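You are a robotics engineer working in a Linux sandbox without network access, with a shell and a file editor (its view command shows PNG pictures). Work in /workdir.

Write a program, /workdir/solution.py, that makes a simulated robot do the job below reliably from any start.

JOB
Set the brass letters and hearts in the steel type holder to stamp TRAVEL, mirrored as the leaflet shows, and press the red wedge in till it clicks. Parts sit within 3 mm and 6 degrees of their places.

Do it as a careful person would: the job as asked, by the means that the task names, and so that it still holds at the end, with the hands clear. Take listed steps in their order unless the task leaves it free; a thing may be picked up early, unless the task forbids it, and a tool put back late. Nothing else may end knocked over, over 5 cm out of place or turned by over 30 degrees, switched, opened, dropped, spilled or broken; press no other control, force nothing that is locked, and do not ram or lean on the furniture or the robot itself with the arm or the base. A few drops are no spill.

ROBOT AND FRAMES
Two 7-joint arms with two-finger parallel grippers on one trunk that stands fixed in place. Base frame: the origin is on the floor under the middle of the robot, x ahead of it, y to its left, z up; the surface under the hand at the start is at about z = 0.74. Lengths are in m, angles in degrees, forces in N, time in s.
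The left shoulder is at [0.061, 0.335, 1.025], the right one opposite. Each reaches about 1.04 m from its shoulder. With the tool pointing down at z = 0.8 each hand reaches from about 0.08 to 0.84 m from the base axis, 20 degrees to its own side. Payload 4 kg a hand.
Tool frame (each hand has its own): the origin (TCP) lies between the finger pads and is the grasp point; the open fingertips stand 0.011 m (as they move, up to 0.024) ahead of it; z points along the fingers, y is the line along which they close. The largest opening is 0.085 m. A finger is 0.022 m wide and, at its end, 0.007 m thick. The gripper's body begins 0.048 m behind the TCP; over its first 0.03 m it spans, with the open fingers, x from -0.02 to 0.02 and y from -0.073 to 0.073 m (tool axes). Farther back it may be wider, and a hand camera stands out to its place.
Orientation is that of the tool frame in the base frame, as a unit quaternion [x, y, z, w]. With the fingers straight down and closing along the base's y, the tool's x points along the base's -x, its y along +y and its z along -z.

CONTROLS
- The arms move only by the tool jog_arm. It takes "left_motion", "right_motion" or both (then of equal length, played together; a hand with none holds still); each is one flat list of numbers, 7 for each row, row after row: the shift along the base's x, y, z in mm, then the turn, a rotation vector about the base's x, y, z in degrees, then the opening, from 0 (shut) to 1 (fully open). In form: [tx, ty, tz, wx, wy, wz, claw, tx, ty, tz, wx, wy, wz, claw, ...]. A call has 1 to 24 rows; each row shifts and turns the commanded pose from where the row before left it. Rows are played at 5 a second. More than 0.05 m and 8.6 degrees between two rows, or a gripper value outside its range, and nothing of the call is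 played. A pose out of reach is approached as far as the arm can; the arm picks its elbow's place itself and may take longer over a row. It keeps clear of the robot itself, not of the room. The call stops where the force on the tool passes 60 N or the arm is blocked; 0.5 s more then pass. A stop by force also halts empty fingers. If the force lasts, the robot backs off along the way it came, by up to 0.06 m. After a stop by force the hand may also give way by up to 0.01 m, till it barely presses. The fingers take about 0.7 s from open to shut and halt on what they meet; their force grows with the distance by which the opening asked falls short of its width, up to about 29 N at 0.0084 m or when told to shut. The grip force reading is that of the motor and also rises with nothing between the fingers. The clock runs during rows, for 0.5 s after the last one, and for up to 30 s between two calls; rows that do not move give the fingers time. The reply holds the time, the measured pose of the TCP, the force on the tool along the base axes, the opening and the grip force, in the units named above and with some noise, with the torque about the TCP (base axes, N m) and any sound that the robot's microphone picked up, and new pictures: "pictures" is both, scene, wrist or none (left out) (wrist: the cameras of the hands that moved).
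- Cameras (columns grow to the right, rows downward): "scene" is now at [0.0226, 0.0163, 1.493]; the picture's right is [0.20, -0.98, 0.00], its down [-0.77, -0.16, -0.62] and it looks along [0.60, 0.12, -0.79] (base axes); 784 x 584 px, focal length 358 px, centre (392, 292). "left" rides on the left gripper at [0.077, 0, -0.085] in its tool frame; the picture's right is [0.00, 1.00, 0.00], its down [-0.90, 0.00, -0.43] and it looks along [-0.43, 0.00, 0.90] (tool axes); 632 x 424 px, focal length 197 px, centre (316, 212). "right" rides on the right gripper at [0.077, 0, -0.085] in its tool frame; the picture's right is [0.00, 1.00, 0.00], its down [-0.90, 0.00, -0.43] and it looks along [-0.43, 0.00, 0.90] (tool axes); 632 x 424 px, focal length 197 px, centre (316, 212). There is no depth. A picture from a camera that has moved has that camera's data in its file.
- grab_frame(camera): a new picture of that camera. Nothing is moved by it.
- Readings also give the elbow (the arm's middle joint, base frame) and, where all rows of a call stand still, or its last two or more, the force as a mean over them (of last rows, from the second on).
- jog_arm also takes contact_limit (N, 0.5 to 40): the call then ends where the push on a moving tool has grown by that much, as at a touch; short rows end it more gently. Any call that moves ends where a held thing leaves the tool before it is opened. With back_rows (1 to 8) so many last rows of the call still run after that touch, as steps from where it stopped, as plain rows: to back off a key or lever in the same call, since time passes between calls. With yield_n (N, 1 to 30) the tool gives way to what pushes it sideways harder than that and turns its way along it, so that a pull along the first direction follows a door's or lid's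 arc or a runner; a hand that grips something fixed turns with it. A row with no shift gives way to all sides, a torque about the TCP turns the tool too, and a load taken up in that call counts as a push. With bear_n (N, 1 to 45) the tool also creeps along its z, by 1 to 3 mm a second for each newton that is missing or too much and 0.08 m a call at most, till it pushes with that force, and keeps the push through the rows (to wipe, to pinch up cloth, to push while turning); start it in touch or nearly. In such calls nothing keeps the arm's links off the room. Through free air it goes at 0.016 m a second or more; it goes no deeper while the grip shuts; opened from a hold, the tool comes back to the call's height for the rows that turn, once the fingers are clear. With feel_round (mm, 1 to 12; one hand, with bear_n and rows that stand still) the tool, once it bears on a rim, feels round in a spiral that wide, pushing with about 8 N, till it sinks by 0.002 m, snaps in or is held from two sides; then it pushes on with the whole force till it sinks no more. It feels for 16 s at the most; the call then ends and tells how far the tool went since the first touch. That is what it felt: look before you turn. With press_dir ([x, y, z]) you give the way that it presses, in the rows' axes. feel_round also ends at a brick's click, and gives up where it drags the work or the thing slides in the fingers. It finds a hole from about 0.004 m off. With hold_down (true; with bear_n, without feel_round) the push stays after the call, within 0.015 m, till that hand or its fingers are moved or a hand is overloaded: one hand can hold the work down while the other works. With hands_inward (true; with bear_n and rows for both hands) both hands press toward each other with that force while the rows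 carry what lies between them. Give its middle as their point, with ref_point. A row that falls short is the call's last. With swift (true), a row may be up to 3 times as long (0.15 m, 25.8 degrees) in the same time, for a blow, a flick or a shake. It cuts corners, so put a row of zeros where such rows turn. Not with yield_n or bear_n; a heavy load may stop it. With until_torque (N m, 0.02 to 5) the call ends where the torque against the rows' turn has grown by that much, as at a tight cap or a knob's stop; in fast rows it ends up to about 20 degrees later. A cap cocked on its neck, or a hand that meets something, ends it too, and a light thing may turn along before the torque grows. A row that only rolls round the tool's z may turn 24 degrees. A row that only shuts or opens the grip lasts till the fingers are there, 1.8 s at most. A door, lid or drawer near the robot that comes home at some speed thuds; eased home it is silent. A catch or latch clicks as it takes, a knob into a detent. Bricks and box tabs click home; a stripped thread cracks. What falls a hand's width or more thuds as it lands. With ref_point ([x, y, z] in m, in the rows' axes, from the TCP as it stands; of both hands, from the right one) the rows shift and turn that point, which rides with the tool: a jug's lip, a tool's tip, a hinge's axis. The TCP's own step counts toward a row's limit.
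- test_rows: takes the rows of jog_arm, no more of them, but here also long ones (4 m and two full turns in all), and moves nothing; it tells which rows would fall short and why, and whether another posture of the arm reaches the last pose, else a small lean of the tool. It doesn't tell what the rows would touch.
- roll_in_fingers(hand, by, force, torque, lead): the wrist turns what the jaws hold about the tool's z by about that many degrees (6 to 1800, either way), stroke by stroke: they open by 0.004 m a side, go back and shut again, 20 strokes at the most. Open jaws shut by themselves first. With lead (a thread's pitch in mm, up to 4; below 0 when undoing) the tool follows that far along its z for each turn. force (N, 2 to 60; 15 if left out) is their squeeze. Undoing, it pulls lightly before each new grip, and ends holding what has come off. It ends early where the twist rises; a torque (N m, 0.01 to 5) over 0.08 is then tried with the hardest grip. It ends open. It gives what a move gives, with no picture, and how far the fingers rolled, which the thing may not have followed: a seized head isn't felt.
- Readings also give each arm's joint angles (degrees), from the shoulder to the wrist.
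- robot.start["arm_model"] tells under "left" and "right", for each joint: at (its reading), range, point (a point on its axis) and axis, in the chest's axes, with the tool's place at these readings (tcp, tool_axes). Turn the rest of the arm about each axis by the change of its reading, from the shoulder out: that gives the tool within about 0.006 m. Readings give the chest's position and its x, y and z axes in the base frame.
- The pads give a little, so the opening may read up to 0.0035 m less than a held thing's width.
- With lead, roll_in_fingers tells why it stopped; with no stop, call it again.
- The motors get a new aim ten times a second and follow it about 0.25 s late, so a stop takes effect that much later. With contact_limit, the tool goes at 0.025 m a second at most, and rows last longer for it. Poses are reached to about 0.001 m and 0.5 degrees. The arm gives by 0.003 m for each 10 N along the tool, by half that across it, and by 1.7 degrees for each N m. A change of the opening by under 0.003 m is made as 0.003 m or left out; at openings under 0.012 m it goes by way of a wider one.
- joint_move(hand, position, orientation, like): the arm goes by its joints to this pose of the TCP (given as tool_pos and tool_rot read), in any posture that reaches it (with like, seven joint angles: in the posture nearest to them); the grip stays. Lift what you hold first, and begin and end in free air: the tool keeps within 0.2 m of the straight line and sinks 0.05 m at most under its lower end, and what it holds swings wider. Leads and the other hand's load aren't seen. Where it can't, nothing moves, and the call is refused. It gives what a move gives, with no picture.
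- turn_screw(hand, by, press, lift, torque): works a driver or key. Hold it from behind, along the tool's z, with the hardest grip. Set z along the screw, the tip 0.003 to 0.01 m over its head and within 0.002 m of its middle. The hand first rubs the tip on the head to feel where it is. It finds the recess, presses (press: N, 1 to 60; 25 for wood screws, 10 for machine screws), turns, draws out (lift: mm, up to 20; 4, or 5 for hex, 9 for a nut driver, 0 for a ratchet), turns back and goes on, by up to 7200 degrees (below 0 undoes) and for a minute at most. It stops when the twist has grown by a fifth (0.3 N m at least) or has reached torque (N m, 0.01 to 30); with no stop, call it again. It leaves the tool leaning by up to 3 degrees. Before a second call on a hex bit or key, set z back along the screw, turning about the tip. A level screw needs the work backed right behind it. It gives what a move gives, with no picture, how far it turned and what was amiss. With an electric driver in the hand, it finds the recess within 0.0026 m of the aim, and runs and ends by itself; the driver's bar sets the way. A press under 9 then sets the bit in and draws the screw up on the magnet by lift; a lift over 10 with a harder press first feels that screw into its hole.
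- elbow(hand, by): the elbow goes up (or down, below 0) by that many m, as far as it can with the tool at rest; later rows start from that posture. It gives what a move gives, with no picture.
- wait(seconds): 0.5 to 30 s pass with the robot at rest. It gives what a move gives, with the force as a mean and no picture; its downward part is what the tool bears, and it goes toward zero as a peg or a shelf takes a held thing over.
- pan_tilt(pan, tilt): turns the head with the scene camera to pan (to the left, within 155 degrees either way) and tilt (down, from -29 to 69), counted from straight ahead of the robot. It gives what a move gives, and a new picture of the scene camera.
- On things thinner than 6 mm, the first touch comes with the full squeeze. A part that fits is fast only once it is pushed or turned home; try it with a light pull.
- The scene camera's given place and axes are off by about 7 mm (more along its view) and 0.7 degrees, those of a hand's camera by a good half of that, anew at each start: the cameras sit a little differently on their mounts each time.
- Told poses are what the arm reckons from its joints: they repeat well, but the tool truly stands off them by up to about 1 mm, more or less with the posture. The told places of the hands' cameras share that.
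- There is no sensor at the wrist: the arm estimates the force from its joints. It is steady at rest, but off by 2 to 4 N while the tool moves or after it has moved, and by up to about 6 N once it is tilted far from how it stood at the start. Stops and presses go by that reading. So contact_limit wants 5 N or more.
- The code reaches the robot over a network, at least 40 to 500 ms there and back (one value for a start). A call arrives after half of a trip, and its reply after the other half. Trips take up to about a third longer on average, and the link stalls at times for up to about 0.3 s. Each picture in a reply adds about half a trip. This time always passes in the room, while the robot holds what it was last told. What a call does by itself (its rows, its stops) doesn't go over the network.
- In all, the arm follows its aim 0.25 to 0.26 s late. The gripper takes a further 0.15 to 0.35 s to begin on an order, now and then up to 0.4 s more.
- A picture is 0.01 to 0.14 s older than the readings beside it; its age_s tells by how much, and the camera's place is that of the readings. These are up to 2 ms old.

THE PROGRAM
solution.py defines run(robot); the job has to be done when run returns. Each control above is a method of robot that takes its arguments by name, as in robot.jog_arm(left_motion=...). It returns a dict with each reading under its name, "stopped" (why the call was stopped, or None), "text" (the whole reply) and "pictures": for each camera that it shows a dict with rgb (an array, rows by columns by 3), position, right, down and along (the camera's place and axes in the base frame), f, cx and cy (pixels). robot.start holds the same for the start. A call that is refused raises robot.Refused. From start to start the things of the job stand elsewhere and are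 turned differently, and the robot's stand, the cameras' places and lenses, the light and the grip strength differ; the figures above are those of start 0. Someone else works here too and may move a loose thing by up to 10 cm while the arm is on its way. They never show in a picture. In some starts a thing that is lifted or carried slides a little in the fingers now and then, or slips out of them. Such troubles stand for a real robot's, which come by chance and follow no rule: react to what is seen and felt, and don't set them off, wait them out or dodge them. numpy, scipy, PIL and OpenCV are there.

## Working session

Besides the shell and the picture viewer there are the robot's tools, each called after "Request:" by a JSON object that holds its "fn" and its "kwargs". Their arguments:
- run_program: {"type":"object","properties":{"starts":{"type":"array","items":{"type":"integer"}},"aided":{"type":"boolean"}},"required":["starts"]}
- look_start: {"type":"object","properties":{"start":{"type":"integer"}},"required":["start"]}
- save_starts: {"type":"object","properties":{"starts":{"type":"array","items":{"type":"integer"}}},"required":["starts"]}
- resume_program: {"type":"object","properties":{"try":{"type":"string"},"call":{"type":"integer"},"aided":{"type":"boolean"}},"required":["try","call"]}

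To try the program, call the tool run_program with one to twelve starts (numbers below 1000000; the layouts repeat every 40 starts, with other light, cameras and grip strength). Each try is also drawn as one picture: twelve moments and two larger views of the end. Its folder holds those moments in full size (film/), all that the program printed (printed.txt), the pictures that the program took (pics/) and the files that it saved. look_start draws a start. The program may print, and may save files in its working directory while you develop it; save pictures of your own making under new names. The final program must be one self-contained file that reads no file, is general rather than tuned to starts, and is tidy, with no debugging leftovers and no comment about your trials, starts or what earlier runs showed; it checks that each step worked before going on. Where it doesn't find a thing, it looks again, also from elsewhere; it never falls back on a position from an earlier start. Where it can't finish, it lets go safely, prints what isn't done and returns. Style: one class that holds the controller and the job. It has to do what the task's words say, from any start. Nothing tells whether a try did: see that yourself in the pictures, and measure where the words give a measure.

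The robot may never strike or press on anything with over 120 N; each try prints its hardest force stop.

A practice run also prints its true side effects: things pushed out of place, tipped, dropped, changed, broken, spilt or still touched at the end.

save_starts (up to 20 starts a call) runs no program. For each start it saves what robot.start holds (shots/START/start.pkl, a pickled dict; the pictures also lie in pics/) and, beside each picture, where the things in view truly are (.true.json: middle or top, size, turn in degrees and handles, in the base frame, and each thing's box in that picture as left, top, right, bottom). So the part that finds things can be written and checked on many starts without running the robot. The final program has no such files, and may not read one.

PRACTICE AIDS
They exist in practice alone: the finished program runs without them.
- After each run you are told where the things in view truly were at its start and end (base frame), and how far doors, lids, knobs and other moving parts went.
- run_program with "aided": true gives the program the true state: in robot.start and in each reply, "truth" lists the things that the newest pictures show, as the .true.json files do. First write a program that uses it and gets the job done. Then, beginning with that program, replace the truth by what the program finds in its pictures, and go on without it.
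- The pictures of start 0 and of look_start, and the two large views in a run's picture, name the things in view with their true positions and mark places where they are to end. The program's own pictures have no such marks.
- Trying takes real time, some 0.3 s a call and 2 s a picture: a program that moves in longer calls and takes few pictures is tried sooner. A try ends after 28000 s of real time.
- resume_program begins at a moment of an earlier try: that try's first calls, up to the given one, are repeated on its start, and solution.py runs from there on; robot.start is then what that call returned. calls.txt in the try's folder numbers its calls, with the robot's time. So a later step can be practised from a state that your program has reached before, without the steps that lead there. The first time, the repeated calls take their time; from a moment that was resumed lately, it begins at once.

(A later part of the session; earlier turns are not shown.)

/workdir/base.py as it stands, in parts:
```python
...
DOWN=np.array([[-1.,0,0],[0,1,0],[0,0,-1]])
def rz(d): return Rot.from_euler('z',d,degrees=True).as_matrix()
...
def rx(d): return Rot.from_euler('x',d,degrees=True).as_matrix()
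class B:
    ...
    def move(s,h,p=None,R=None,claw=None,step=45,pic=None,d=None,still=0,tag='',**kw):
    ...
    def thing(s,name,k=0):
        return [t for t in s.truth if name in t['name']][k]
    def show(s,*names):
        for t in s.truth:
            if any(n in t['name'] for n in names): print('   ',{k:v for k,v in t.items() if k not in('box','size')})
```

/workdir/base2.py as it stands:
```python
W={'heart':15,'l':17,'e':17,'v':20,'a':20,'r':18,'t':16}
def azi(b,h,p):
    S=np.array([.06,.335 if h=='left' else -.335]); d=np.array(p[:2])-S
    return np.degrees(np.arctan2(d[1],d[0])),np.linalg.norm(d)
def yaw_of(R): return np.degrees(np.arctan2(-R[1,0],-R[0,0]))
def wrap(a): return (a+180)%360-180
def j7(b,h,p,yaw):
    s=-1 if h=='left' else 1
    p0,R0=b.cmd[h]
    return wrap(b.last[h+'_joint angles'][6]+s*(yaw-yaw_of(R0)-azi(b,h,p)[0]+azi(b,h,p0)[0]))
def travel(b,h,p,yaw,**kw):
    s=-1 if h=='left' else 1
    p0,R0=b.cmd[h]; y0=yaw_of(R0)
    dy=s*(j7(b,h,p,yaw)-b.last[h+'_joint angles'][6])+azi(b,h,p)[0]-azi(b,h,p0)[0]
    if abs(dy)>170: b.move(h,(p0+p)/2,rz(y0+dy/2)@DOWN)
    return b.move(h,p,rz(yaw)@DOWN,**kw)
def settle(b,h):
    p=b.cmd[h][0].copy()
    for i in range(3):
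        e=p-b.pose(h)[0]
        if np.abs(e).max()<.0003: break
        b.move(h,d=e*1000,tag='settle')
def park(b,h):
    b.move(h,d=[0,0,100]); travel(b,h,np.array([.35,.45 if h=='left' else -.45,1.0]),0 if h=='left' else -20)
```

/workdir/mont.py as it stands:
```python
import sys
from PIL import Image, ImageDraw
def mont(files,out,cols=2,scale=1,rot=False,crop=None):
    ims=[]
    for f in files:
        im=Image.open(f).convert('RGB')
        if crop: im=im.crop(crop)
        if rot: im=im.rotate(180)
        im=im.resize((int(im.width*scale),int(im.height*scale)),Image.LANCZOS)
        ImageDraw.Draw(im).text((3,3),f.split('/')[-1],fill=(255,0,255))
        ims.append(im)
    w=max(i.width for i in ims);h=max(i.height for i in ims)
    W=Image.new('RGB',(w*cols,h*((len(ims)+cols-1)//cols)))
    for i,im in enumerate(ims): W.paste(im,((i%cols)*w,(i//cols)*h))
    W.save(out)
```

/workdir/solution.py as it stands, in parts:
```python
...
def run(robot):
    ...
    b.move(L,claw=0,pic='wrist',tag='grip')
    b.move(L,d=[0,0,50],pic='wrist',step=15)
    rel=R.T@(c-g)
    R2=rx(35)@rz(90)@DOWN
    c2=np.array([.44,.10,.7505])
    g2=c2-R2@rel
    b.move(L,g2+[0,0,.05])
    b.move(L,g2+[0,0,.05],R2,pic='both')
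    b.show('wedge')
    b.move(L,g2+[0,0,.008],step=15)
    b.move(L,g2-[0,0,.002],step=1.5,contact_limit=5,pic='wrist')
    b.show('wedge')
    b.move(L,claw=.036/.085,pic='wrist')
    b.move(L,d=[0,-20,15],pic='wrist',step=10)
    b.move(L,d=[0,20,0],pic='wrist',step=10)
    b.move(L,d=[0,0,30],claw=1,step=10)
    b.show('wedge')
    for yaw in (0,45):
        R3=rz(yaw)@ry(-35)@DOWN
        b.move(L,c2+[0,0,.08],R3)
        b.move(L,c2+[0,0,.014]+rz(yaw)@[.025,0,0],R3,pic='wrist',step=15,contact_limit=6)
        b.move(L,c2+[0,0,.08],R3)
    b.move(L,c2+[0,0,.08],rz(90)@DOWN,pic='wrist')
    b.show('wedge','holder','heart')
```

View /workdir/tmp/a.png

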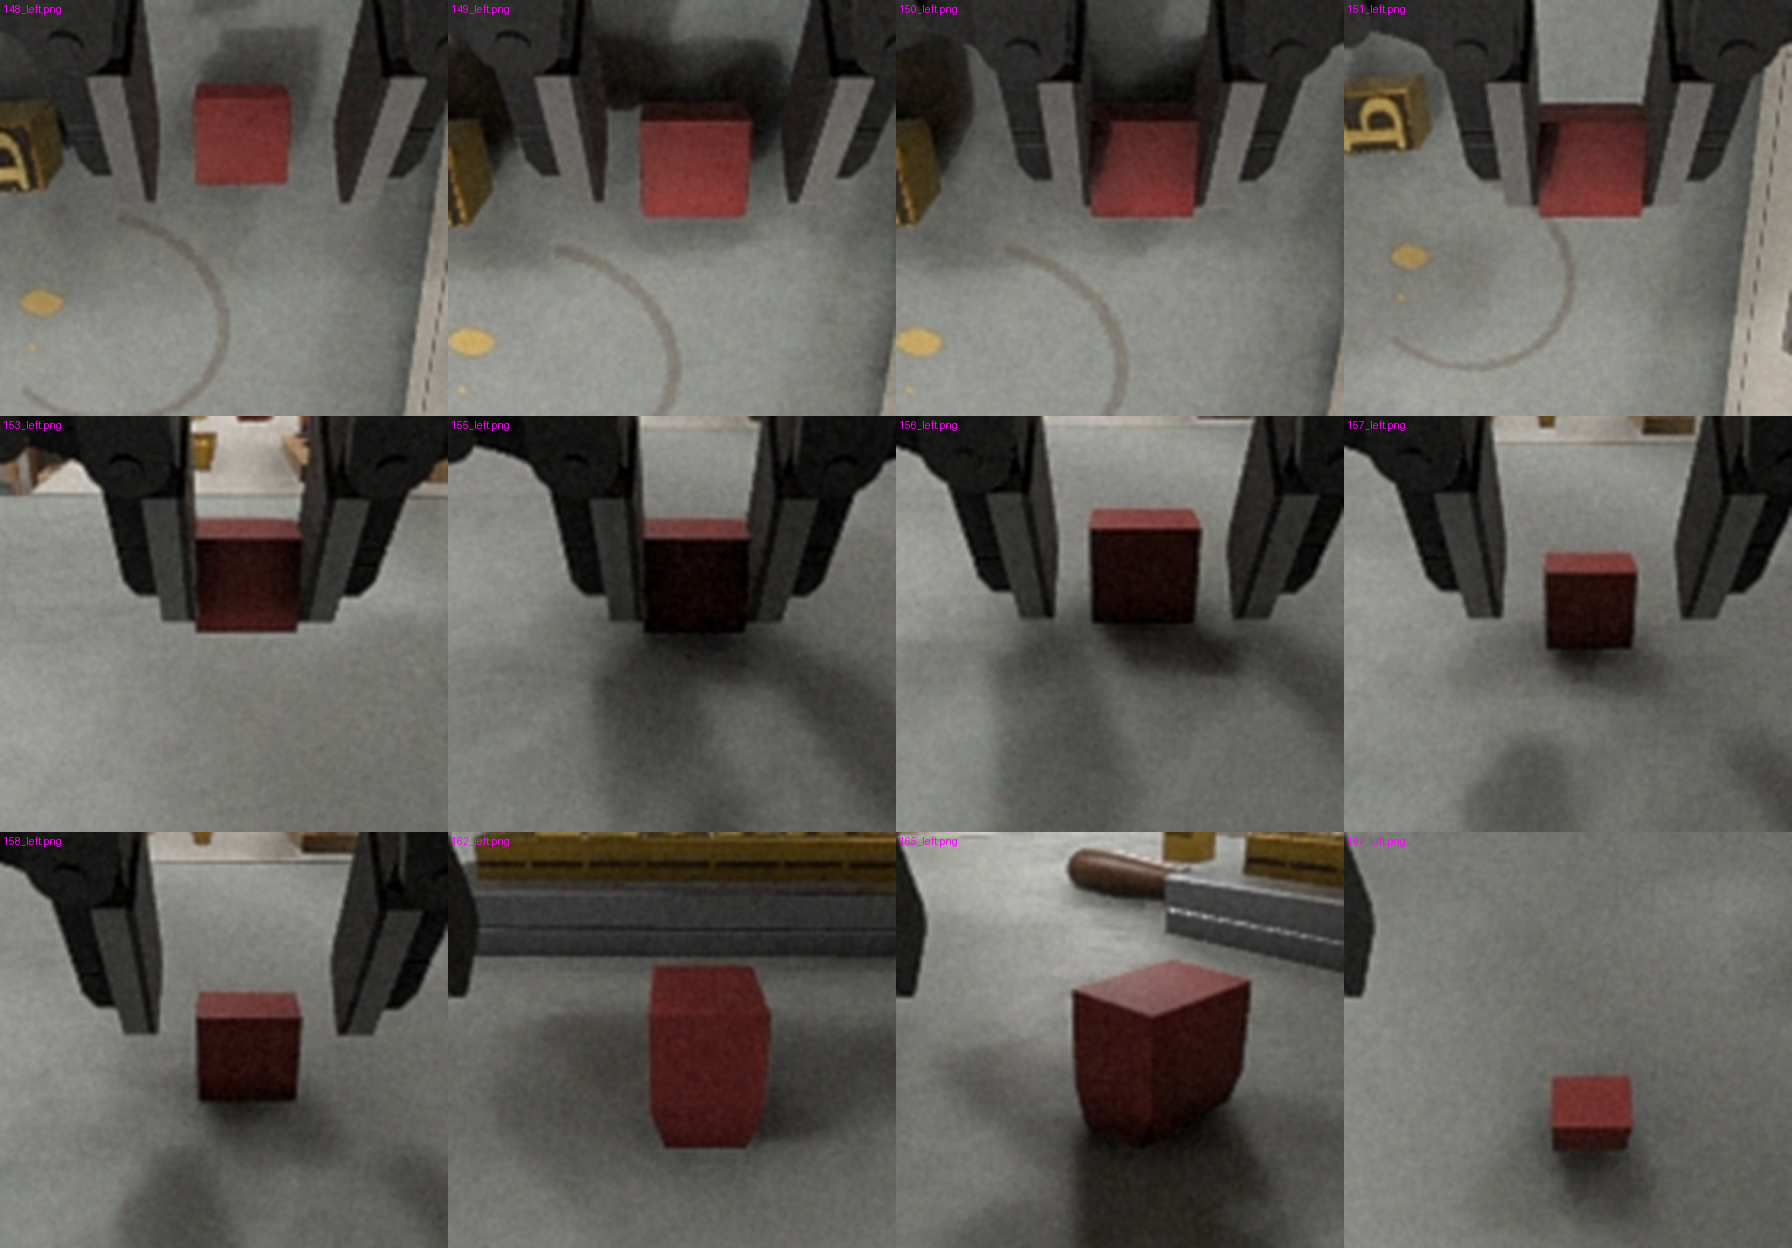

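```bash
cd /workdir; tail -2 runs/007_start1/calls.txt; cat > ex2.py <<'E'
def run(robot):
    b=B(robot); L='left'
    c=np.array([.441,.099,.7505])
    R=rz(90)@DOWN
    g=np.array([.441,.099-.004,.775])
    b.move(L,g+[0,0,.03],R,claw=.036/.085)
    b.move(L,g,step=8)
    b.move(L,claw=0,tag='grip')
    b.move(L,d=[0,0,45],step=15)
    s=np.array([.5595,.013-.004,.7835])
    b.move(L,s+[0,0,.03],pic='wrist')
    b.move(L,s+[0,0,.017],step=8,pic='wrist')
    b.show('wedge','holder','heart')
    b.move(L,s+[0,0,.010],step=2,contact_limit=6)
    b.show('wedge','holder','heart')
    for i in range(12):
        b.cmd[L]=b.cmd[L]
        r=b.move(L,d=[0,0,-1.5],still=2,tag='down')
        print('     ',robot.grab_frame(camera='left')['truth'][0] if i%4==3 else '')
        if r[L+'_contact_force'][2]>12: break
    b.move(L,claw=.036/.085,pic='wrist')
    b.show('wedge','holder','heart')
    b.move(L,d=[0,0,30],pic='wrist')
    b.move(L,claw=0)
    b.move(L,[.5595,.013-.005,.801],step=8,pic='wrist')
    b.move(L,d=[0,0,-12],step=1.5,contact_limit=6,tag='touch')
    for i in range(12):
        r=b.move(L,d=[0,0,-1.5],still=2,tag='press')
        if r[L+'_contact_force'][2]>45: break
    b.move(L,d=[0,0,60],step=15,claw=0)
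    b.move(L,claw=1,pic='wrist')
    b.show('wedge','holder','heart','letter')
    print(b.last['text'])
E
cat base.py base2.py ex2.py > solution.py
```

```text
134 293.2 s jog_arm
135 296.4 s jog_arm
```

Request:
{"fn": "resume_program", "kwargs": {"try": "runs/007_start1", "call": 135, "aided": true}}

```text
start 1: the program ran to its end; ended at 361 s after 41 calls; force stops 0; side effects: none; picture: runs/008_start1/film.png
truly, at the start (base frame, m): brass heart middle [0.656, 0.037, 0.752], turned 90.0 degrees; letter l type middle [0.467, 0.117, 0.752], turned -168.0 degrees; letter e type middle [0.487, 0.043, 0.752], turned 145.0 degrees; letter v type middle [0.453, 0.307, 0.752], turned 18.0 degrees; letter a type middle [0.67, -0.129, 0.752], turned -113.0 degrees; letter r type middle [0.456, 0.268, 0.752], turned 89.0 degrees; letter t type middle [0.669, 0.115, 0.752], turned 109.0 degrees; brass heart middle [0.653, -0.065, 0.752], turned -34.0 degrees; locking wedge middle [0.724, 0.16, 0.748], turned -92.0 degrees; letter y type middle [0.667, 0.28, 0.752], turned -86.0 degrees; birthday candle middle [0.625, 0.54, 0.785], turned 180.0 degrees; letter p type middle [0.667, 0.16, 0.752], turned -88.0 degrees; heart figure middle [0.52, 0.55, 0.769], turned -90.0 degrees; corner post middle [0.55, -0.33, 0.798], turned -90.0 degrees; steel type holder middle [0.56, 0.118, 0.749], turned -90.0 degrees; birthday candle middle [0.625, 0.579, 0.785], turned 180.0 degrees
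truly, at the end (base frame, m): brass heart middle [0.56, 0.154, 0.76], turned -90.0 degrees; letter l type middle [0.559, 0.138, 0.76], turned -90.0 degrees; letter e type middle [0.56, 0.121, 0.76], turned -90.0 degrees; letter v type middle [0.559, 0.102, 0.76], turned -90.0 degrees; letter a type middle [0.56, 0.082, 0.76], turned -90.0 degrees; letter r type middle [0.56, 0.063, 0.76], turned -90.0 degrees; letter t type middle [0.559, 0.046, 0.76], turned -90.0 degrees; brass heart middle [0.559, 0.029, 0.76], turned -90.0 degrees; locking wedge middle [0.492, 0.052, 0.748], turned 173.0 degrees; steel type holder middle [0.56, 0.121, 0.749], turned -90.0 degrees; letter k type middle [0.555, -0.09, 0.752], turned -88.0 degrees; letter f type middle [0.655, -0.02, 0.752], turned -93.0 degrees; letter p type middle [0.667, 0.16, 0.752], turned -88.0 degrees; corner post middle [0.55, -0.39, 0.798], turned -90.0 degrees; letter y type middle [0.667, 0.28, 0.752], turned -86.0 degrees; leaflet middle [0.87, -0.029, 0.873], turned -90.0 degrees
 [0.56, 0.154, 0.76], 'yaw': -90.0, 'tilt': 0, 'foot_top_z': [0.748, 0.771]}
    {'name': 'letter l type', 'centre': [0.559, 0.138, 0.76], 'yaw': -90.0, 'tilt': 0, 'foot_top_z': [0.748, 0.771]}
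    {'name': 'letter e type', 'centre': [0.56, 0.121, 0.76], 'yaw': -90.0, 'tilt': 0, 'foot_top_z': [0.748, 0.771]}
    {'name': 'letter v type', 'centre': [0.559, 0.102, 0.76], 'yaw': -90.0, 'tilt': 0, 'foot_top_z': [0.748, 0.771]}
    {'name': 'letter a type', 'centre': [0.56, 0.082, 0.76], 'yaw': -90.0, 'tilt': 0, 'foot_top_z': [0.748, 0.771]}
    {'name': 'letter r type', 'centre': [0.56, 0.063, 0.76], 'yaw': -90.0, 'tilt': 0, 'foot_top_z': [0.748, 0.771]}
    {'name': 'letter t type', 'centre': [0.559, 0.046, 0.76], 'yaw': -90.0, 'tilt': 0, 'foot_top_z': [0.748, 0.771]}
    {'name': 'brass heart', 'centre': [0.559, 0.029, 0.76], 'yaw': -90.0, 'tilt': 0, 'foot_top_z': [0.748, 0.771]}
    {'name': 'locking wedge', 'centre': [0.492, 0.052, 0.748], 'yaw': 173.0, 'tilt': 90, 'foot_top_z': [0.74, 0.756]}
    {'name': 'steel type holder', 'centre': [0.56, 0.121, 0.749], 'yaw': -90.0, 'tilt': 0, 'foot_top_z': [0.74, 0.758]}
    {'name': 'letter k type', 'centre': [0.555, -0.09, 0.752], 'yaw': -88.0, 'tilt': 0, 'foot_top_z': [0.74, 0.763]}
    {'name': 'letter f type', 'centre': [0.655, -0.02, 0.752], 'yaw': -93.0, 'tilt': 0, 'foot_top_z': [0.74, 0.763]}
    {'name': 'letter p type', 'centre': [0.667, 0.16, 0.752], 'yaw': -88.0, 'tilt': 0, 'foot_top_z': [0.74, 0.763]}
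    {'name': 'letter y type', 'centre': [0.667, 0.28, 0.752], 'yaw': -86.0, 'tilt': 0, 'foot_top_z': [0.74, 0.763]}
time_s: 360.4
left_tool_pos: [0.5591, 0.0078, 0.8301]
left_tool_rot: [0.708, -0.707, 0.001, 0.002]
left_contact_force: [0.7, 0.7, 1.3]
left_mean force: [0.71, 0.7, 1.3]
left_wrist_torque: [-0.14, -0.03, 0.07]
left_finger_gap: 0.0852
left_grasp_force: 0.0
left_joint angles: [22.8, 51.7, -20.2, 69.6, 17.6, 61.6, 45.7]
left_elbow: [0.366, 0.2079, 1.2871]
right_tool_pos: [0.3496, -0.4491, 1.0016]
right_tool_rot: [0.174, 0.985, -0.002, 0.001]
right_contact_force: [0.3, 0.9, -0.1]
right_mean force: [0.21, 0.83, -0.21]
right_wrist_torque: [-0.28, -0.1, 0.2]
right_finger_gap: 0.0339
right_grasp_force: 0.0
right_joint angles: [27.7, 4.1, 54.1, 112.6, -3.4, 64.9, -172.2]
right_elbow: [0.095, -0.321, 1.4441]
left joints allow a turn about the tool's z of: [150.0, -260.0]
chest position: [-0.0002, 0.0001, 1.0247]
chest axes: [[1.0, 0.0, 0.0], [0.0, 1.0, 0.0], [0.0, 0.0, 1.0]]
head pan, tilt: [7.3, 54.7]
```

```bash
cd /workdir; grep -v -E "^    " runs/008_start1/printed.txt | cut -c1-420 | sed -n '1,9p'; grep -E "^(touch|press)" runs/008_start1/printed.txt | cut -c1-150 | head -5
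```

```text
 l t 297.0 p [441.2  95.1 804.9] err [ 0.2  0.1 -0.1] [-0.4 -0.1  0.1] F [0.8, 0.7, 1.8] gap 0.036 0.0 j7 41.3 
 l t 298.8 p [440.9  95.4 774.8] err [-0.1  0.4 -0.2] [-0.2 -0.1  0.2] F [0.1, -0.8, 1.5] gap 0.036 0.1 j7 40.0 
grip l t 300.6 p [440.8  95.5 774.7] err [-0.1  0.3 -0.2] [-0.4 -0.1  0.2] F [0.2, -0.8, 1.7] gap 0.0 33.9 j7 40.0 
 l t 302.4 p [440.8  95.6 820. ] err [-0.1  0.3  0.2] [-0.4 -0.1  0.2] F [-0.2, 0.1, 0.5] gap 0.0 34.2 j7 42.0 
 l t 304.2 p [559.7   9.  813. ] err [ 0.2  0.  -0.5] [-0.2  0.3  0.1] F [0.7, 0.0, 0.0] gap 0.0 34.0 j7 45.6 
 l t 305.8 p [559.7   9.2 800.5] err [0.2 0.2 0. ] [-0.2  0.1  0.1] F [0.8, 0.2, 1.3] gap 0.0 34.7 j7 45.3 
 l t 307.7 p [560.    8.8 793.7] err [ 0.5 -0.2  0.2] [-0.2  0.1  0.1] F [-0.1, 1.3, 1.6] gap 0.0 35.0 j7 45.2 
down l t 309.2 p [560.2   8.7 792. ] err [ 0.5 -0.2 -0.1] [-0.2  0.1  0.1] F [0.1, 1.2, 1.8] gap 0.0 34.5 j7 45.2 
down l t 310.8 p [560.3   8.7 791.1] err [ 0.3 -0.1  0.5] [-0.2  0.1  0.1] F [0.1, 1.0, 1.6] gap 0.0 33.9 j7 45.1 
touch l t 337.8 p [559.7   8.  788.7] err [0.3 0.3 0.4] [-0.3  0.2  0.2] F [0.5, 0.0, 1.5] gap 0.0 36.3 j7 45.0 
press l t 339.4 p [559.4   8.  786.8] err [-0.1  0.1 -0.2] [-0.3  0.2  0.2] F [0.3, 0.1, 1.4] gap 0.0 36.1 j7 45.0 
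press l t 340.9 p [559.7   8.  785.6] err [0.2 0.1 0.2] [-0.3  0.2  0.2] F [0.5, -0.2, 1.4] gap 0.0 36.4 j7 45.0 
press l t 342.4 p [559.7   7.8 783.6] err [ 0.1 -0.2 -0.4] [-0.3  0.2  0.2] F [-0.4, -0.2, 0.9] gap 0.0 36.2 j7 45.0 
press l t 344.0 p [559.8   7.7 782.7] err [ 0.2 -0.2  0.4] [-0.3  0.2  0.2] F [-0.2, -0.2, 0.8] gap 0.0 36.2 j7 45.0 
```

```bash
cd /workdir; ls runs/008_start1/film runs/008_start1/pics | tr '\n' ' '; tail -42 runs/008_start1/calls.txt | head -4; python3 -c "
from mont import *
import glob
f=sorted(glob.glob('runs/008_start1/film/*'))
mont(f[:4],'tmp/a.png',2,1)
"
```

```text
runs/008_start1/film: 00_244s.png 01_257s.png 02_257s.png 03_272s.png 04_287s.png 05_302s.png 06_302s.png 07_319s.png 08_338s.png 09_356s.png 10_356s.png 11_361s.png  runs/008_start1/pics: 171_left.json 171_left.png 177_left.json 177_left.png 178_left.json 178_left.png 184_left.json 184_left.png 190_left.json 190_left.png 195_left.json 195_left.png 196_left.json 196_left.png 197_left.json 197_left.png 199_left.json 199_left.png 216_left.json 216_left.png 135 294.8 s jog_arm
136 297.0 s jog_arm
137 298.8 s jog_arm
138 300.6 s jog_arm
```

View /workdir/runs/008_start1/film.png

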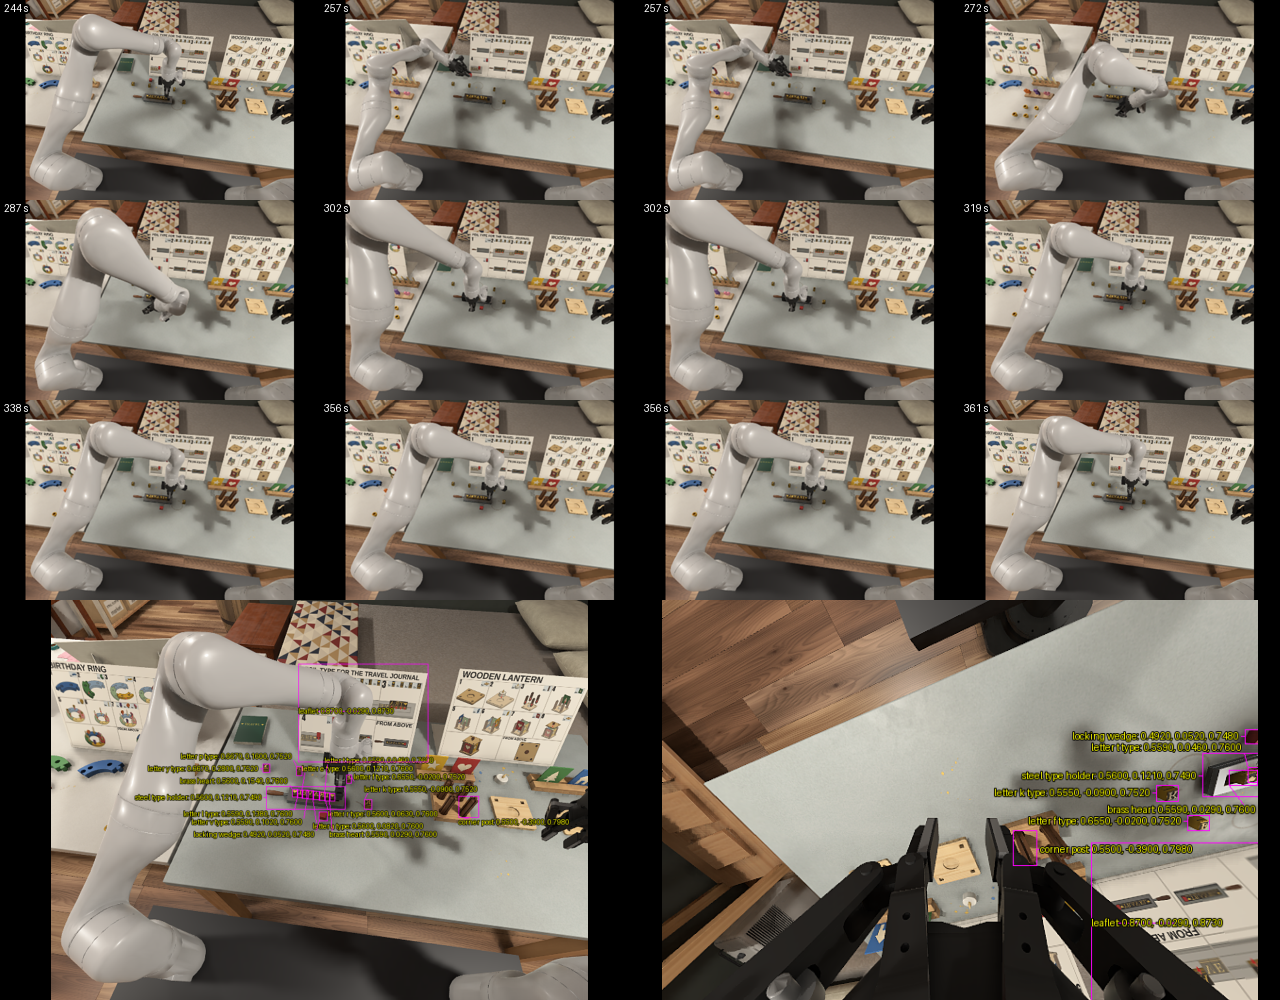

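```bash
cd /workdir; python3 -c "
from mont import *
import glob
from PIL import Image
f=sorted(glob.glob('runs/008_start1/film/*'))
print(Image.open(f[0]).size)
mont([f[3],f[4],f[5]],'tmp/a.png',3,2.2,False,(300,220,540,400))
mont(['runs/008_start1/pics/171_left.png','runs/007_start1/pics/167_left.png'],'tmp/b.png',2,1,True)
a=Image.open('tmp/a.png');b=Image.open('tmp/b.png');W=Image.new('RGB',(a.width,a.height+b.height));W.paste(a,(0,0));W.paste(b,(0,a.height));W.save('tmp/a.png')
"
```

```text
(640, 400)
```

View /workdir/tmp/a.png

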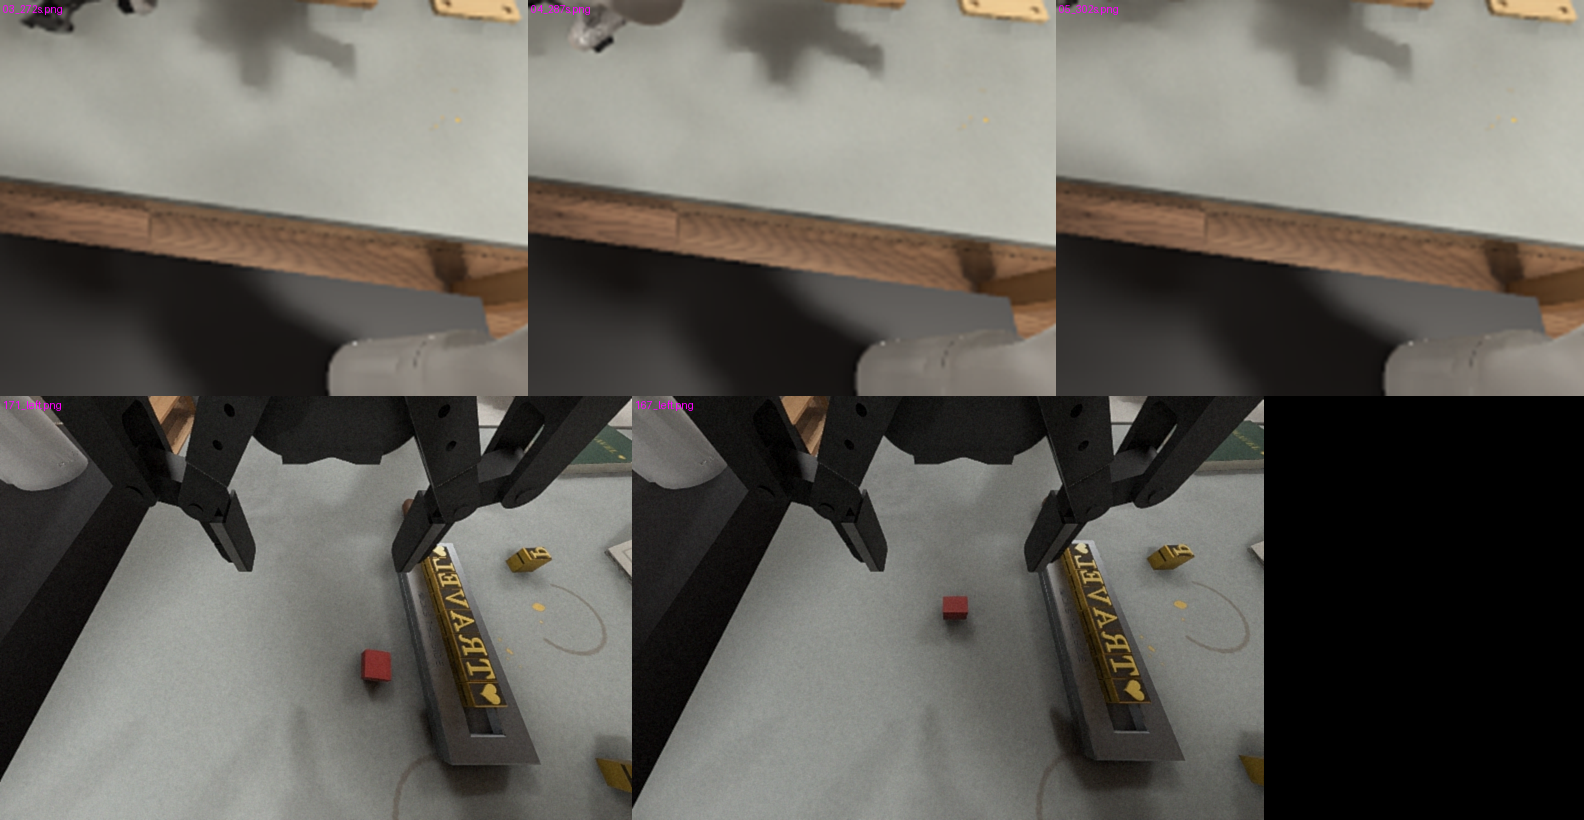

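```bash
cd /workdir; python3 - <<'E'
s=open('ex2.py').read()
s=s.replace("""    c=np.array([.441,.099,.7505])
""","""    b.show('wedge')
    t=b.thing('wedge'); c=np.array(t['centre'])
    R=rz(t['yaw']+180)@DOWN
    g=c+[0,0,.019]
    b.move(L,g+[0,0,.05],R,claw=.036/.085); b.move(L,g,step=8); b.move(L,claw=0,tag='grip'); b.move(L,d=[0,0,10])
    b.move(L,[.44,.10,.777],rz(90)@DOWN); b.move(L,d=[0,0,-9],step=3); b.move(L,claw=.036/.085); b.move(L,d=[0,0,40],pic='wrist')
    b.show('wedge')
    c=np.array(b.thing('wedge')['centre'])
    R=rx(-55)@rz(90)@DOWN
    g=c+[0,-.001,.0035]-.0235*R[:,2]
    b.move(L,g+[0,0,.04],R); b.move(L,g,step=6); b.move(L,claw=0,tag='grip'); b.move(L,d=[0,0,20])
    rel=R.T@(c-g); R2=rx(35)@rz(90)@DOWN; g2=c+[0,0,.0025]-R2@rel
    b.move(L,g2+[0,0,.02],R2); b.move(L,g2,step=3,contact_limit=5); b.move(L,claw=.036/.085); b.move(L,d=[0,0,40],pic='wrist')
    b.show('wedge')
    c=np.array(b.thing('wedge')['centre'])
""").replace("g=np.array([.441,.099-.004,.775])","g=np.array([c[0],c[1]-.004,.775])").replace("        print('     ',robot.grab_frame(camera='left')['truth'][0] if i%4==3 else '')\n","").replace("    print(b.last['text'])\n","").replace("b.show('wedge','holder','heart','letter')","b.show('wedge','holder','heart')")
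open('ex2.py','w').write(s)
E
cat base.py base2.py ex2.py > solution.py
```

```text
(no output)
```

Request:
{"fn": "resume_program", "kwargs": {"try": "runs/007_start1", "call": 135, "aided": true}}

```text
start 1: the program ran to its end; ended at 392 s after 53 calls; force stops 0; side effects: none; picture: runs/009_start1/film.png
truly, at the start (base frame, m): brass heart middle [0.656, 0.037, 0.752], turned 90.0 degrees; letter l type middle [0.467, 0.117, 0.752], turned -168.0 degrees; letter e type middle [0.487, 0.043, 0.752], turned 145.0 degrees; letter v type middle [0.453, 0.307, 0.752], turned 18.0 degrees; letter a type middle [0.67, -0.129, 0.752], turned -113.0 degrees; letter r type middle [0.456, 0.268, 0.752], turned 89.0 degrees; letter t type middle [0.669, 0.115, 0.752], turned 109.0 degrees; brass heart middle [0.653, -0.065, 0.752], turned -34.0 degrees; locking wedge middle [0.724, 0.16, 0.748], turned -92.0 degrees; letter y type middle [0.667, 0.28, 0.752], turned -86.0 degrees; birthday candle middle [0.625, 0.54, 0.785], turned 180.0 degrees; letter p type middle [0.667, 0.16, 0.752], turned -88.0 degrees; heart figure middle [0.52, 0.55, 0.769], turned -90.0 degrees; corner post middle [0.55, -0.33, 0.798], turned -90.0 degrees; steel type holder middle [0.56, 0.118, 0.749], turned -90.0 degrees; birthday candle middle [0.625, 0.579, 0.785], turned 180.0 degrees
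truly, at the end (base frame, m): brass heart middle [0.56, 0.154, 0.76], turned -90.0 degrees; letter l type middle [0.56, 0.138, 0.76], turned -90.0 degrees; letter e type middle [0.56, 0.121, 0.76], turned -90.0 degrees; letter v type middle [0.56, 0.102, 0.76], turned -90.0 degrees; letter a type middle [0.56, 0.082, 0.76], turned -90.0 degrees; letter r type middle [0.56, 0.063, 0.76], turned -90.0 degrees; letter t type middle [0.559, 0.046, 0.76], turned -90.0 degrees; brass heart middle [0.559, 0.029, 0.76], turned -90.0 degrees; locking wedge middle [0.56, 0.013, 0.758], turned 90.0 degrees; steel type holder middle [0.56, 0.121, 0.749], turned -90.0 degrees; letter k type middle [0.555, -0.09, 0.752], turned -88.0 degrees; letter f type middle [0.655, -0.02, 0.752], turned -93.0 degrees; letter p type middle [0.667, 0.16, 0.752], turned -88.0 degrees; corner post middle [0.55, -0.39, 0.798], turned -90.0 degrees; leaflet middle [0.87, -0.029, 0.873], turned -90.0 degrees; letter y type middle [0.667, 0.28, 0.752], turned -86.0 degrees
on the tool changed by as much as was asked; the commanded pose now lies on the row's line, as far along as the tool got
touch l t 368.9 p [559.7   7.9 792.9] err [0.  0.1 4.2] [-0.1  0.1 -0.2] F [0.0, 0.2, 2.3] gap 0.0 36.4 j7 48.4 ["stopped in row 9 (left hand): the force on the tool changed by as much as was asked; the commanded pose now lies on the row's line, as far along as the tool got"]
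press l t 370.4 p [560.1   7.7 792.9] err [ 0.4 -0.2  1.5] [-0.1 -0.1  0. ] F [0.9, -0.5, 3.8] gap 0.0 34.6 j7 48.4 
press l t 372.0 p [560.1   7.6 792.9] err [ 0.4 -0.3  3. ] [ 0.1 -0.1 -0. ] F [-0.4, 0.4, 7.3] gap 0.0 35.1 j7 48.4 
press l t 373.6 p [560.1   7.6 792.8] err [ 0.4 -0.3  4.4] [ 0.1 -0.1 -0. ] F [-0.9, 0.9, 8.8] gap 0.0 35.0 j7 48.3 
press l t 375.2 p [560.1   7.6 792.8] err [ 0.4 -0.3  5.9] [ 0.1 -0.1 -0. ] F [-2.0, 1.6, 12.0] gap 0.0 35.0 j7 48.3 
press l t 376.7 p [560.2   7.6 792.8] err [ 0.5 -0.3  7.4] [ 0.1 -0.2  0. ] F [-2.5, 1.9, 13.6] gap 0.0 34.7 j7 48.3 
press l t 378.3 p [560.2   7.6 792.8] err [ 0.5 -0.3  8.9] [ 0.1 -0.2  0. ] F [-3.5, 2.7, 16.8] gap 0.0 34.5 j7 48.3 
press l t 379.8 p [560.2   7.5 792.8] err [ 0.5 -0.4 10.4] [ 0.1 -0.2  0. ] F [-4.1, 3.0, 18.4] gap 0.0 35.6 j7 48.3 
press l t 381.4 p [560.    7.4 792.8] err [ 0.3 -0.5 11.9] [ 0.2 -0.2  0. ] F [-5.1, 3.8, 21.6] gap 0.0 34.5 j7 48.2 
press l t 382.9 p [560.    7.4 792.8] err [ 0.3 -0.5 13.4] [ 0.2 -0.2  0. ] F [-5.6, 4.1, 23.2] gap 0.0 34.9 j7 48.2 
press l t 384.4 p [560.    7.4 792.8] err [ 0.3 -0.5 14.9] [ 0.1 -0.2  0. ] F [-6.1, 3.6, 25.9] gap 0.0 34.6 j7 48.2 
press l t 386.0 p [560.    7.4 792.8] err [ 0.3 -0.5 16.4] [ 0.1 -0.4  0. ] F [-5.1, 3.8, 27.0] gap 0.0 34.8 j7 48.1 
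press l t 387.5 p [560.1   7.3 792.8] err [ 0.4 -0.6 17.9] [ 0.1 -0.4  0. ] F [-6.2, 4.5, 30.1] gap 0.0 35.8 j7 48.1 
 l t 389.2 p [559.7   7.9 834.7] err [ 0.   0.  -0.2] [-0.1 -0.1  0. ] F [-0.9, -0.1, 1.4] gap 0.0 36.6 j7 48.9 
 l t 391.2 p [559.5   7.9 834.6] err [-0.2  0.  -0.2] [0. 0. 0.] F [-0.9, -0.1, 1.5] gap 0.0852 0.0 j7 48.9 
    {'name': 'brass heart', 'centre': [0.56, 0.154, 0.76], 'yaw': -90.0, 'tilt': 0, 'foot_top_z': [0.748, 0.771]}
    {'name': 'brass heart', 'centre': [0.559, 0.029, 0.76], 'yaw': -90.0, 'tilt': 0, 'foot_top_z': [0.748, 0.771]}
    {'name': 'locking wedge', 'centre': [0.56, 0.013, 0.758], 'yaw': 90.0, 'tilt': 180, 'foot_top_z': [0.748, 0.769]}
    {'name': 'steel type holder', 'centre': [0.56, 0.121, 0.749], 'yaw': -90.0, 'tilt': 0, 'foot_top_z': [0.74, 0.758]}
```

```bash
cd /workdir; grep -v -E "heart|holder" runs/009_start1/printed.txt | cut -c1-200 | sed -n '1,46p' | grep -E "wedge|down|grip|STOP|sound|\['"
```

```text
    {'name': 'locking wedge', 'centre': [0.492, 0.052, 0.748], 'yaw': 173.0, 'tilt': 90, 'foot_top_z': [0.74, 0.756]}
grip l t 302.6 p [491.6  52.2 767.4] err [-0.4  0.1  0.3] [0.1 0.2 0. ] F [0.4, 0.4, 1.1] gap 0.0219 45.0 j7 120.2 
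    {'name': 'locking wedge', 'centre': [0.441, 0.108, 0.748], 'yaw': -90.0, 'tilt': 90, 'foot_top_z': [0.74, 0.756]}
grip l t 318.7 p [441.6 126.5 764.2] err [ 0.2  0.2 -0.2] [-0.2 -0.2 -0.2] F [0.6, 0.1, 1.6] gap 0.0219 44.5 j7 90.7 
    {'name': 'locking wedge', 'centre': [0.441, 0.108, 0.751], 'yaw': 90.0, 'tilt': 180, 'foot_top_z': [0.74, 0.761]}
grip l t 333.8 p [440.7 104.  774.9] err [0.  0.2 0.2] [-0.2  0.  -0.2] F [-0.3, 0.3, 1.1] gap 0.0219 44.8 j7 46.1 
    {'name': 'locking wedge', 'centre': [0.56, 0.013, 0.776], 'yaw': 90.0, 'tilt': 180, 'foot_top_z': [0.765, 0.786]}
    {'name': 'locking wedge', 'centre': [0.559, 0.013, 0.769], 'yaw': 90.0, 'tilt': 180, 'foot_top_z': [0.758, 0.779]}
down l t 343.9 p [559.3   9.2 791.5] err [-0.   0.1 -0.3] [-0.1  0.1 -0.2] F [-0.4, 0.0, 0.6] gap 0.0219 44.6 j7 48.5 
down l t 345.4 p [559.4   9.1 790.4] err [ 0.1 -0.1  0.2] [-0.1  0.1 -0.2] F [-0.7, 0.1, 0.8] gap 0.0219 44.8 j7 48.5 
down l t 346.9 p [559.3   9.  789.3] err [-0.1 -0.1  0.5] [-0.2  0.  -0.2] F [-0.6, 0.0, 1.0] gap 0.0219 44.4 j7 48.5 
down l t 348.4 p [559.4   9.2 787.1] err [ 0.1  0.1 -0.4] [-0.2  0.  -0.2] F [-0.4, 0.6, 1.1] gap 0.0219 44.8 j7 48.4 
down l t 350.1 p [559.6   8.9 786. ] err [ 0.2 -0.2  0.2] [-0.2  0.  -0.2] F [-0.4, 0.4, 1.0] gap 0.0219 44.6 j7 48.4 
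down l t 351.6 p [559.6   9.  784.8] err [ 0.1 -0.   0.4] [-0.2  0.  -0.2] F [-0.7, 0.5, 0.9] gap 0.0219 44.9 j7 48.4 
down l t 353.2 p [559.8   9.  783. ] err [ 0.3 -0.  -0.1] [-0.2  0.  -0.2] F [-0.2, 0.4, 1.2] gap 0.0219 44.9 j7 48.4 
down l t 354.7 p [559.8   9.  783. ] err [ 0.1 -0.   1.4] [-0.2  0.  -0.2] F [-0.6, 0.7, 3.5] gap 0.0219 44.9 j7 48.4 
down l t 356.3 p [559.8   8.9 783. ] err [ 0.1 -0.1  2.9] [-0.2  0.  -0.2] F [-1.8, 1.6, 7.1] gap 0.0219 45.5 j7 48.4 
down l t 357.8 p [559.9   8.8 783. ] err [ 0.2 -0.2  4.4] [-0.2  0.  -0.2] F [-2.6, 1.7, 8.9] gap 0.0219 44.7 j7 48.4 
down l t 359.3 p [559.9   8.7 783. ] err [ 0.2 -0.3  5.9] [-0.2  0.  -0.2] F [-3.8, 3.1, 12.6] gap 0.0219 44.6 j7 48.3 
    {'name': 'locking wedge', 'centre': [0.559, 0.013, 0.758], 'yaw': 90.0, 'tilt': 180, 'foot_top_z': [0.748, 0.769]}
STOP stopped in row 9 (left hand): the force on the tool changed by as much as was asked; the commanded pose now lies on the row's line, as far along as the tool got
```

```bash
cd /workdir; python3 - <<'E'
s=open('ex2.py').read()
s=s.replace("R=rz(t['yaw']+180)@DOWN","R=rz(t['yaw'])@DOWN; b.move(L,c+[0,0,.07],rz(80)@DOWN)").replace("[2]>12: break","[2]>22: break").replace("    for i in range(12):\n        b.cmd[L]=b.cmd[L]","    for i in range(22):").replace("    for i in range(12):\n        r=b.move(L,d=[0,0,-1.5],still=2,tag='press')","    for i in range(12):\n        r=b.move(L,d=[0,0,-2.5],still=2,tag='press')")
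open('ex2.py','w').write(s)
E
cat base.py base2.py ex2.py > solution.py
```

```text
(no output)
```

Request:
{"fn": "resume_program", "kwargs": {"try": "runs/007_start1", "call": 135, "aided": true}}

```text
start 1: the program ran to its end; ended at 401 s after 59 calls; force stops 0; side effects: none; picture: runs/010_start1/film.png
truly, at the start (base frame, m): brass heart middle [0.656, 0.037, 0.752], turned 90.0 degrees; letter l type middle [0.467, 0.117, 0.752], turned -168.0 degrees; letter e type middle [0.487, 0.043, 0.752], turned 145.0 degrees; letter v type middle [0.453, 0.307, 0.752], turned 18.0 degrees; letter a type middle [0.67, -0.129, 0.752], turned -113.0 degrees; letter r type middle [0.456, 0.268, 0.752], turned 89.0 degrees; letter t type middle [0.669, 0.115, 0.752], turned 109.0 degrees; brass heart middle [0.653, -0.065, 0.752], turned -34.0 degrees; locking wedge middle [0.724, 0.16, 0.748], turned -92.0 degrees; letter y type middle [0.667, 0.28, 0.752], turned -86.0 degrees; birthday candle middle [0.625, 0.54, 0.785], turned 180.0 degrees; letter p type middle [0.667, 0.16, 0.752], turned -88.0 degrees; heart figure middle [0.52, 0.55, 0.769], turned -90.0 degrees; corner post middle [0.55, -0.33, 0.798], turned -90.0 degrees; steel type holder middle [0.56, 0.118, 0.749], turned -90.0 degrees; birthday candle middle [0.625, 0.579, 0.785], turned 180.0 degrees
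truly, at the end (base frame, m): brass heart middle [0.56, 0.154, 0.76], turned -90.0 degrees; letter l type middle [0.56, 0.138, 0.76], turned -90.0 degrees; letter e type middle [0.56, 0.121, 0.76], turned -90.0 degrees; letter v type middle [0.56, 0.102, 0.76], turned -90.0 degrees; letter a type middle [0.56, 0.082, 0.76], turned -90.0 degrees; letter r type middle [0.56, 0.063, 0.76], turned -90.0 degrees; letter t type middle [0.56, 0.046, 0.76], turned -90.0 degrees; brass heart middle [0.56, 0.029, 0.76], turned -90.0 degrees; locking wedge middle [0.56, 0.012, 0.759], turned 90.0 degrees; steel type holder middle [0.56, 0.121, 0.749], turned -90.0 degrees; letter k type middle [0.555, -0.09, 0.752], turned -88.0 degrees; letter f type middle [0.655, -0.02, 0.752], turned -93.0 degrees; letter p type middle [0.667, 0.16, 0.752], turned -88.0 degrees; corner post middle [0.55, -0.39, 0.798], turned -90.0 degrees; letter y type middle [0.667, 0.28, 0.752], turned -86.0 degrees; leaflet middle [0.87, -0.029, 0.873], turned -90.0 degrees
hanged by as much as was asked; the commanded pose now lies on the row's line, as far along as the tool got
touch l t 377.7 p [559.9   7.8 794.2] err [ 0.4 -0.5  6. ] [-0.1  0.1  0. ] F [-0.4, 0.1, 1.5] gap 0.0 35.0 j7 47.0 ["stopped in row 9 (left hand): the force on the tool changed by as much as was asked; the commanded pose now lies on the row's line, as far along as the tool got"]
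press l t 379.2 p [560.    7.7 794.1] err [ 0.1 -0.1  2.4] [0. 0. 0.] F [-1.2, 0.7, 4.2] gap 0.0 34.9 j7 47.0 
press l t 380.8 p [560.    7.4 794. ] err [ 0.1 -0.4  4.8] [0. 0. 0.] F [-2.8, 1.5, 8.9] gap 0.0 35.4 j7 47.0 
press l t 382.3 p [560.    7.4 794. ] err [ 0.1 -0.4  7.3] [-0.1 -0.1  0. ] F [-3.4, 1.2, 11.6] gap 0.0 34.6 j7 47.0 
press l t 383.8 p [560.1   7.3 793.9] err [ 0.2 -0.5  9.7] [-0.1 -0.1 -0.2] F [-4.7, 2.2, 16.3] gap 0.0 35.2 j7 47.0 
press l t 385.4 p [560.1   7.2 793.8] err [ 0.2 -0.6 12.1] [ 0.  -0.3 -0.1] F [-4.2, 2.7, 19.0] gap 0.0 34.8 j7 46.9 
press l t 386.9 p [560.2   7.2 793.7] err [ 0.3 -0.6 14.5] [ 0.  -0.3  0. ] F [-5.7, 3.7, 23.6] gap 0.0 35.8 j7 46.8 
press l t 388.5 p [560.3   7.2 793.7] err [ 0.4 -0.6 17. ] [ 0.  -0.3  0. ] F [-6.7, 4.5, 26.9] gap 0.0 35.3 j7 46.8 
press l t 390.1 p [560.    7.6 793. ] err [ 0.1 -0.2 18.8] [ 0.1 -0.2  0. ] F [-8.2, 5.4, 30.9] gap 0.0 35.6 j7 46.7 ['heard: snap']
press l t 391.6 p [560.1   7.5 793. ] err [ 0.2 -0.3 21.3] [ 0.1 -0.2  0. ] F [-10.1, 6.0, 34.0] gap 0.0 34.5 j7 46.8 
press l t 393.2 p [560.1   7.5 793. ] err [ 0.2 -0.3 23.8] [ 0.1 -0.4  0.2] F [-10.2, 6.8, 38.3] gap 0.0 34.7 j7 46.6 
press l t 394.7 p [560.2   7.5 793. ] err [ 0.3 -0.3 26.3] [ 0.1 -0.4  0.2] F [-11.2, 7.6, 41.5] gap 0.0 34.6 j7 46.6 
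press l t 396.3 p [560.3   7.4 793. ] err [ 0.4 -0.4 28.8] [ 0.1 -0.4  0.2] F [-12.9, 8.7, 46.2] gap 0.0 34.6 j7 46.5 
 l t 398.2 p [559.4   7.9 823.6] err [-0.5  0.1 -0.6] [-0.2  0.2 -0. ] F [-0.7, 0.5, 1.1] gap 0.0 36.5 j7 47.4 
 l t 400.2 p [559.8   7.9 823.9] err [ 0.1  0.1 -0. ] [-0.2 -0.   0. ] F [-0.8, 0.4, 1.4] gap 0.0852 0.1 j7 47.4 
    {'name': 'brass heart', 'centre': [0.56, 0.154, 0.76], 'yaw': -90.0, 'tilt': 0, 'foot_top_z': [0.748, 0.771]}
    {'name': 'brass heart', 'centre': [0.56, 0.029, 0.76], 'yaw': -90.0, 'tilt': 0, 'foot_top_z': [0.748, 0.771]}
    {'name': 'locking wedge', 'centre': [0.56, 0.012, 0.759], 'yaw': 90.0, 'tilt': 0, 'foot_top_z': [0.748, 0.769]}
    {'name': 'steel type holder', 'centre': [0.56, 0.121, 0.749], 'yaw': -90.0, 'tilt': 0, 'foot_top_z': [0.74, 0.758]}
```

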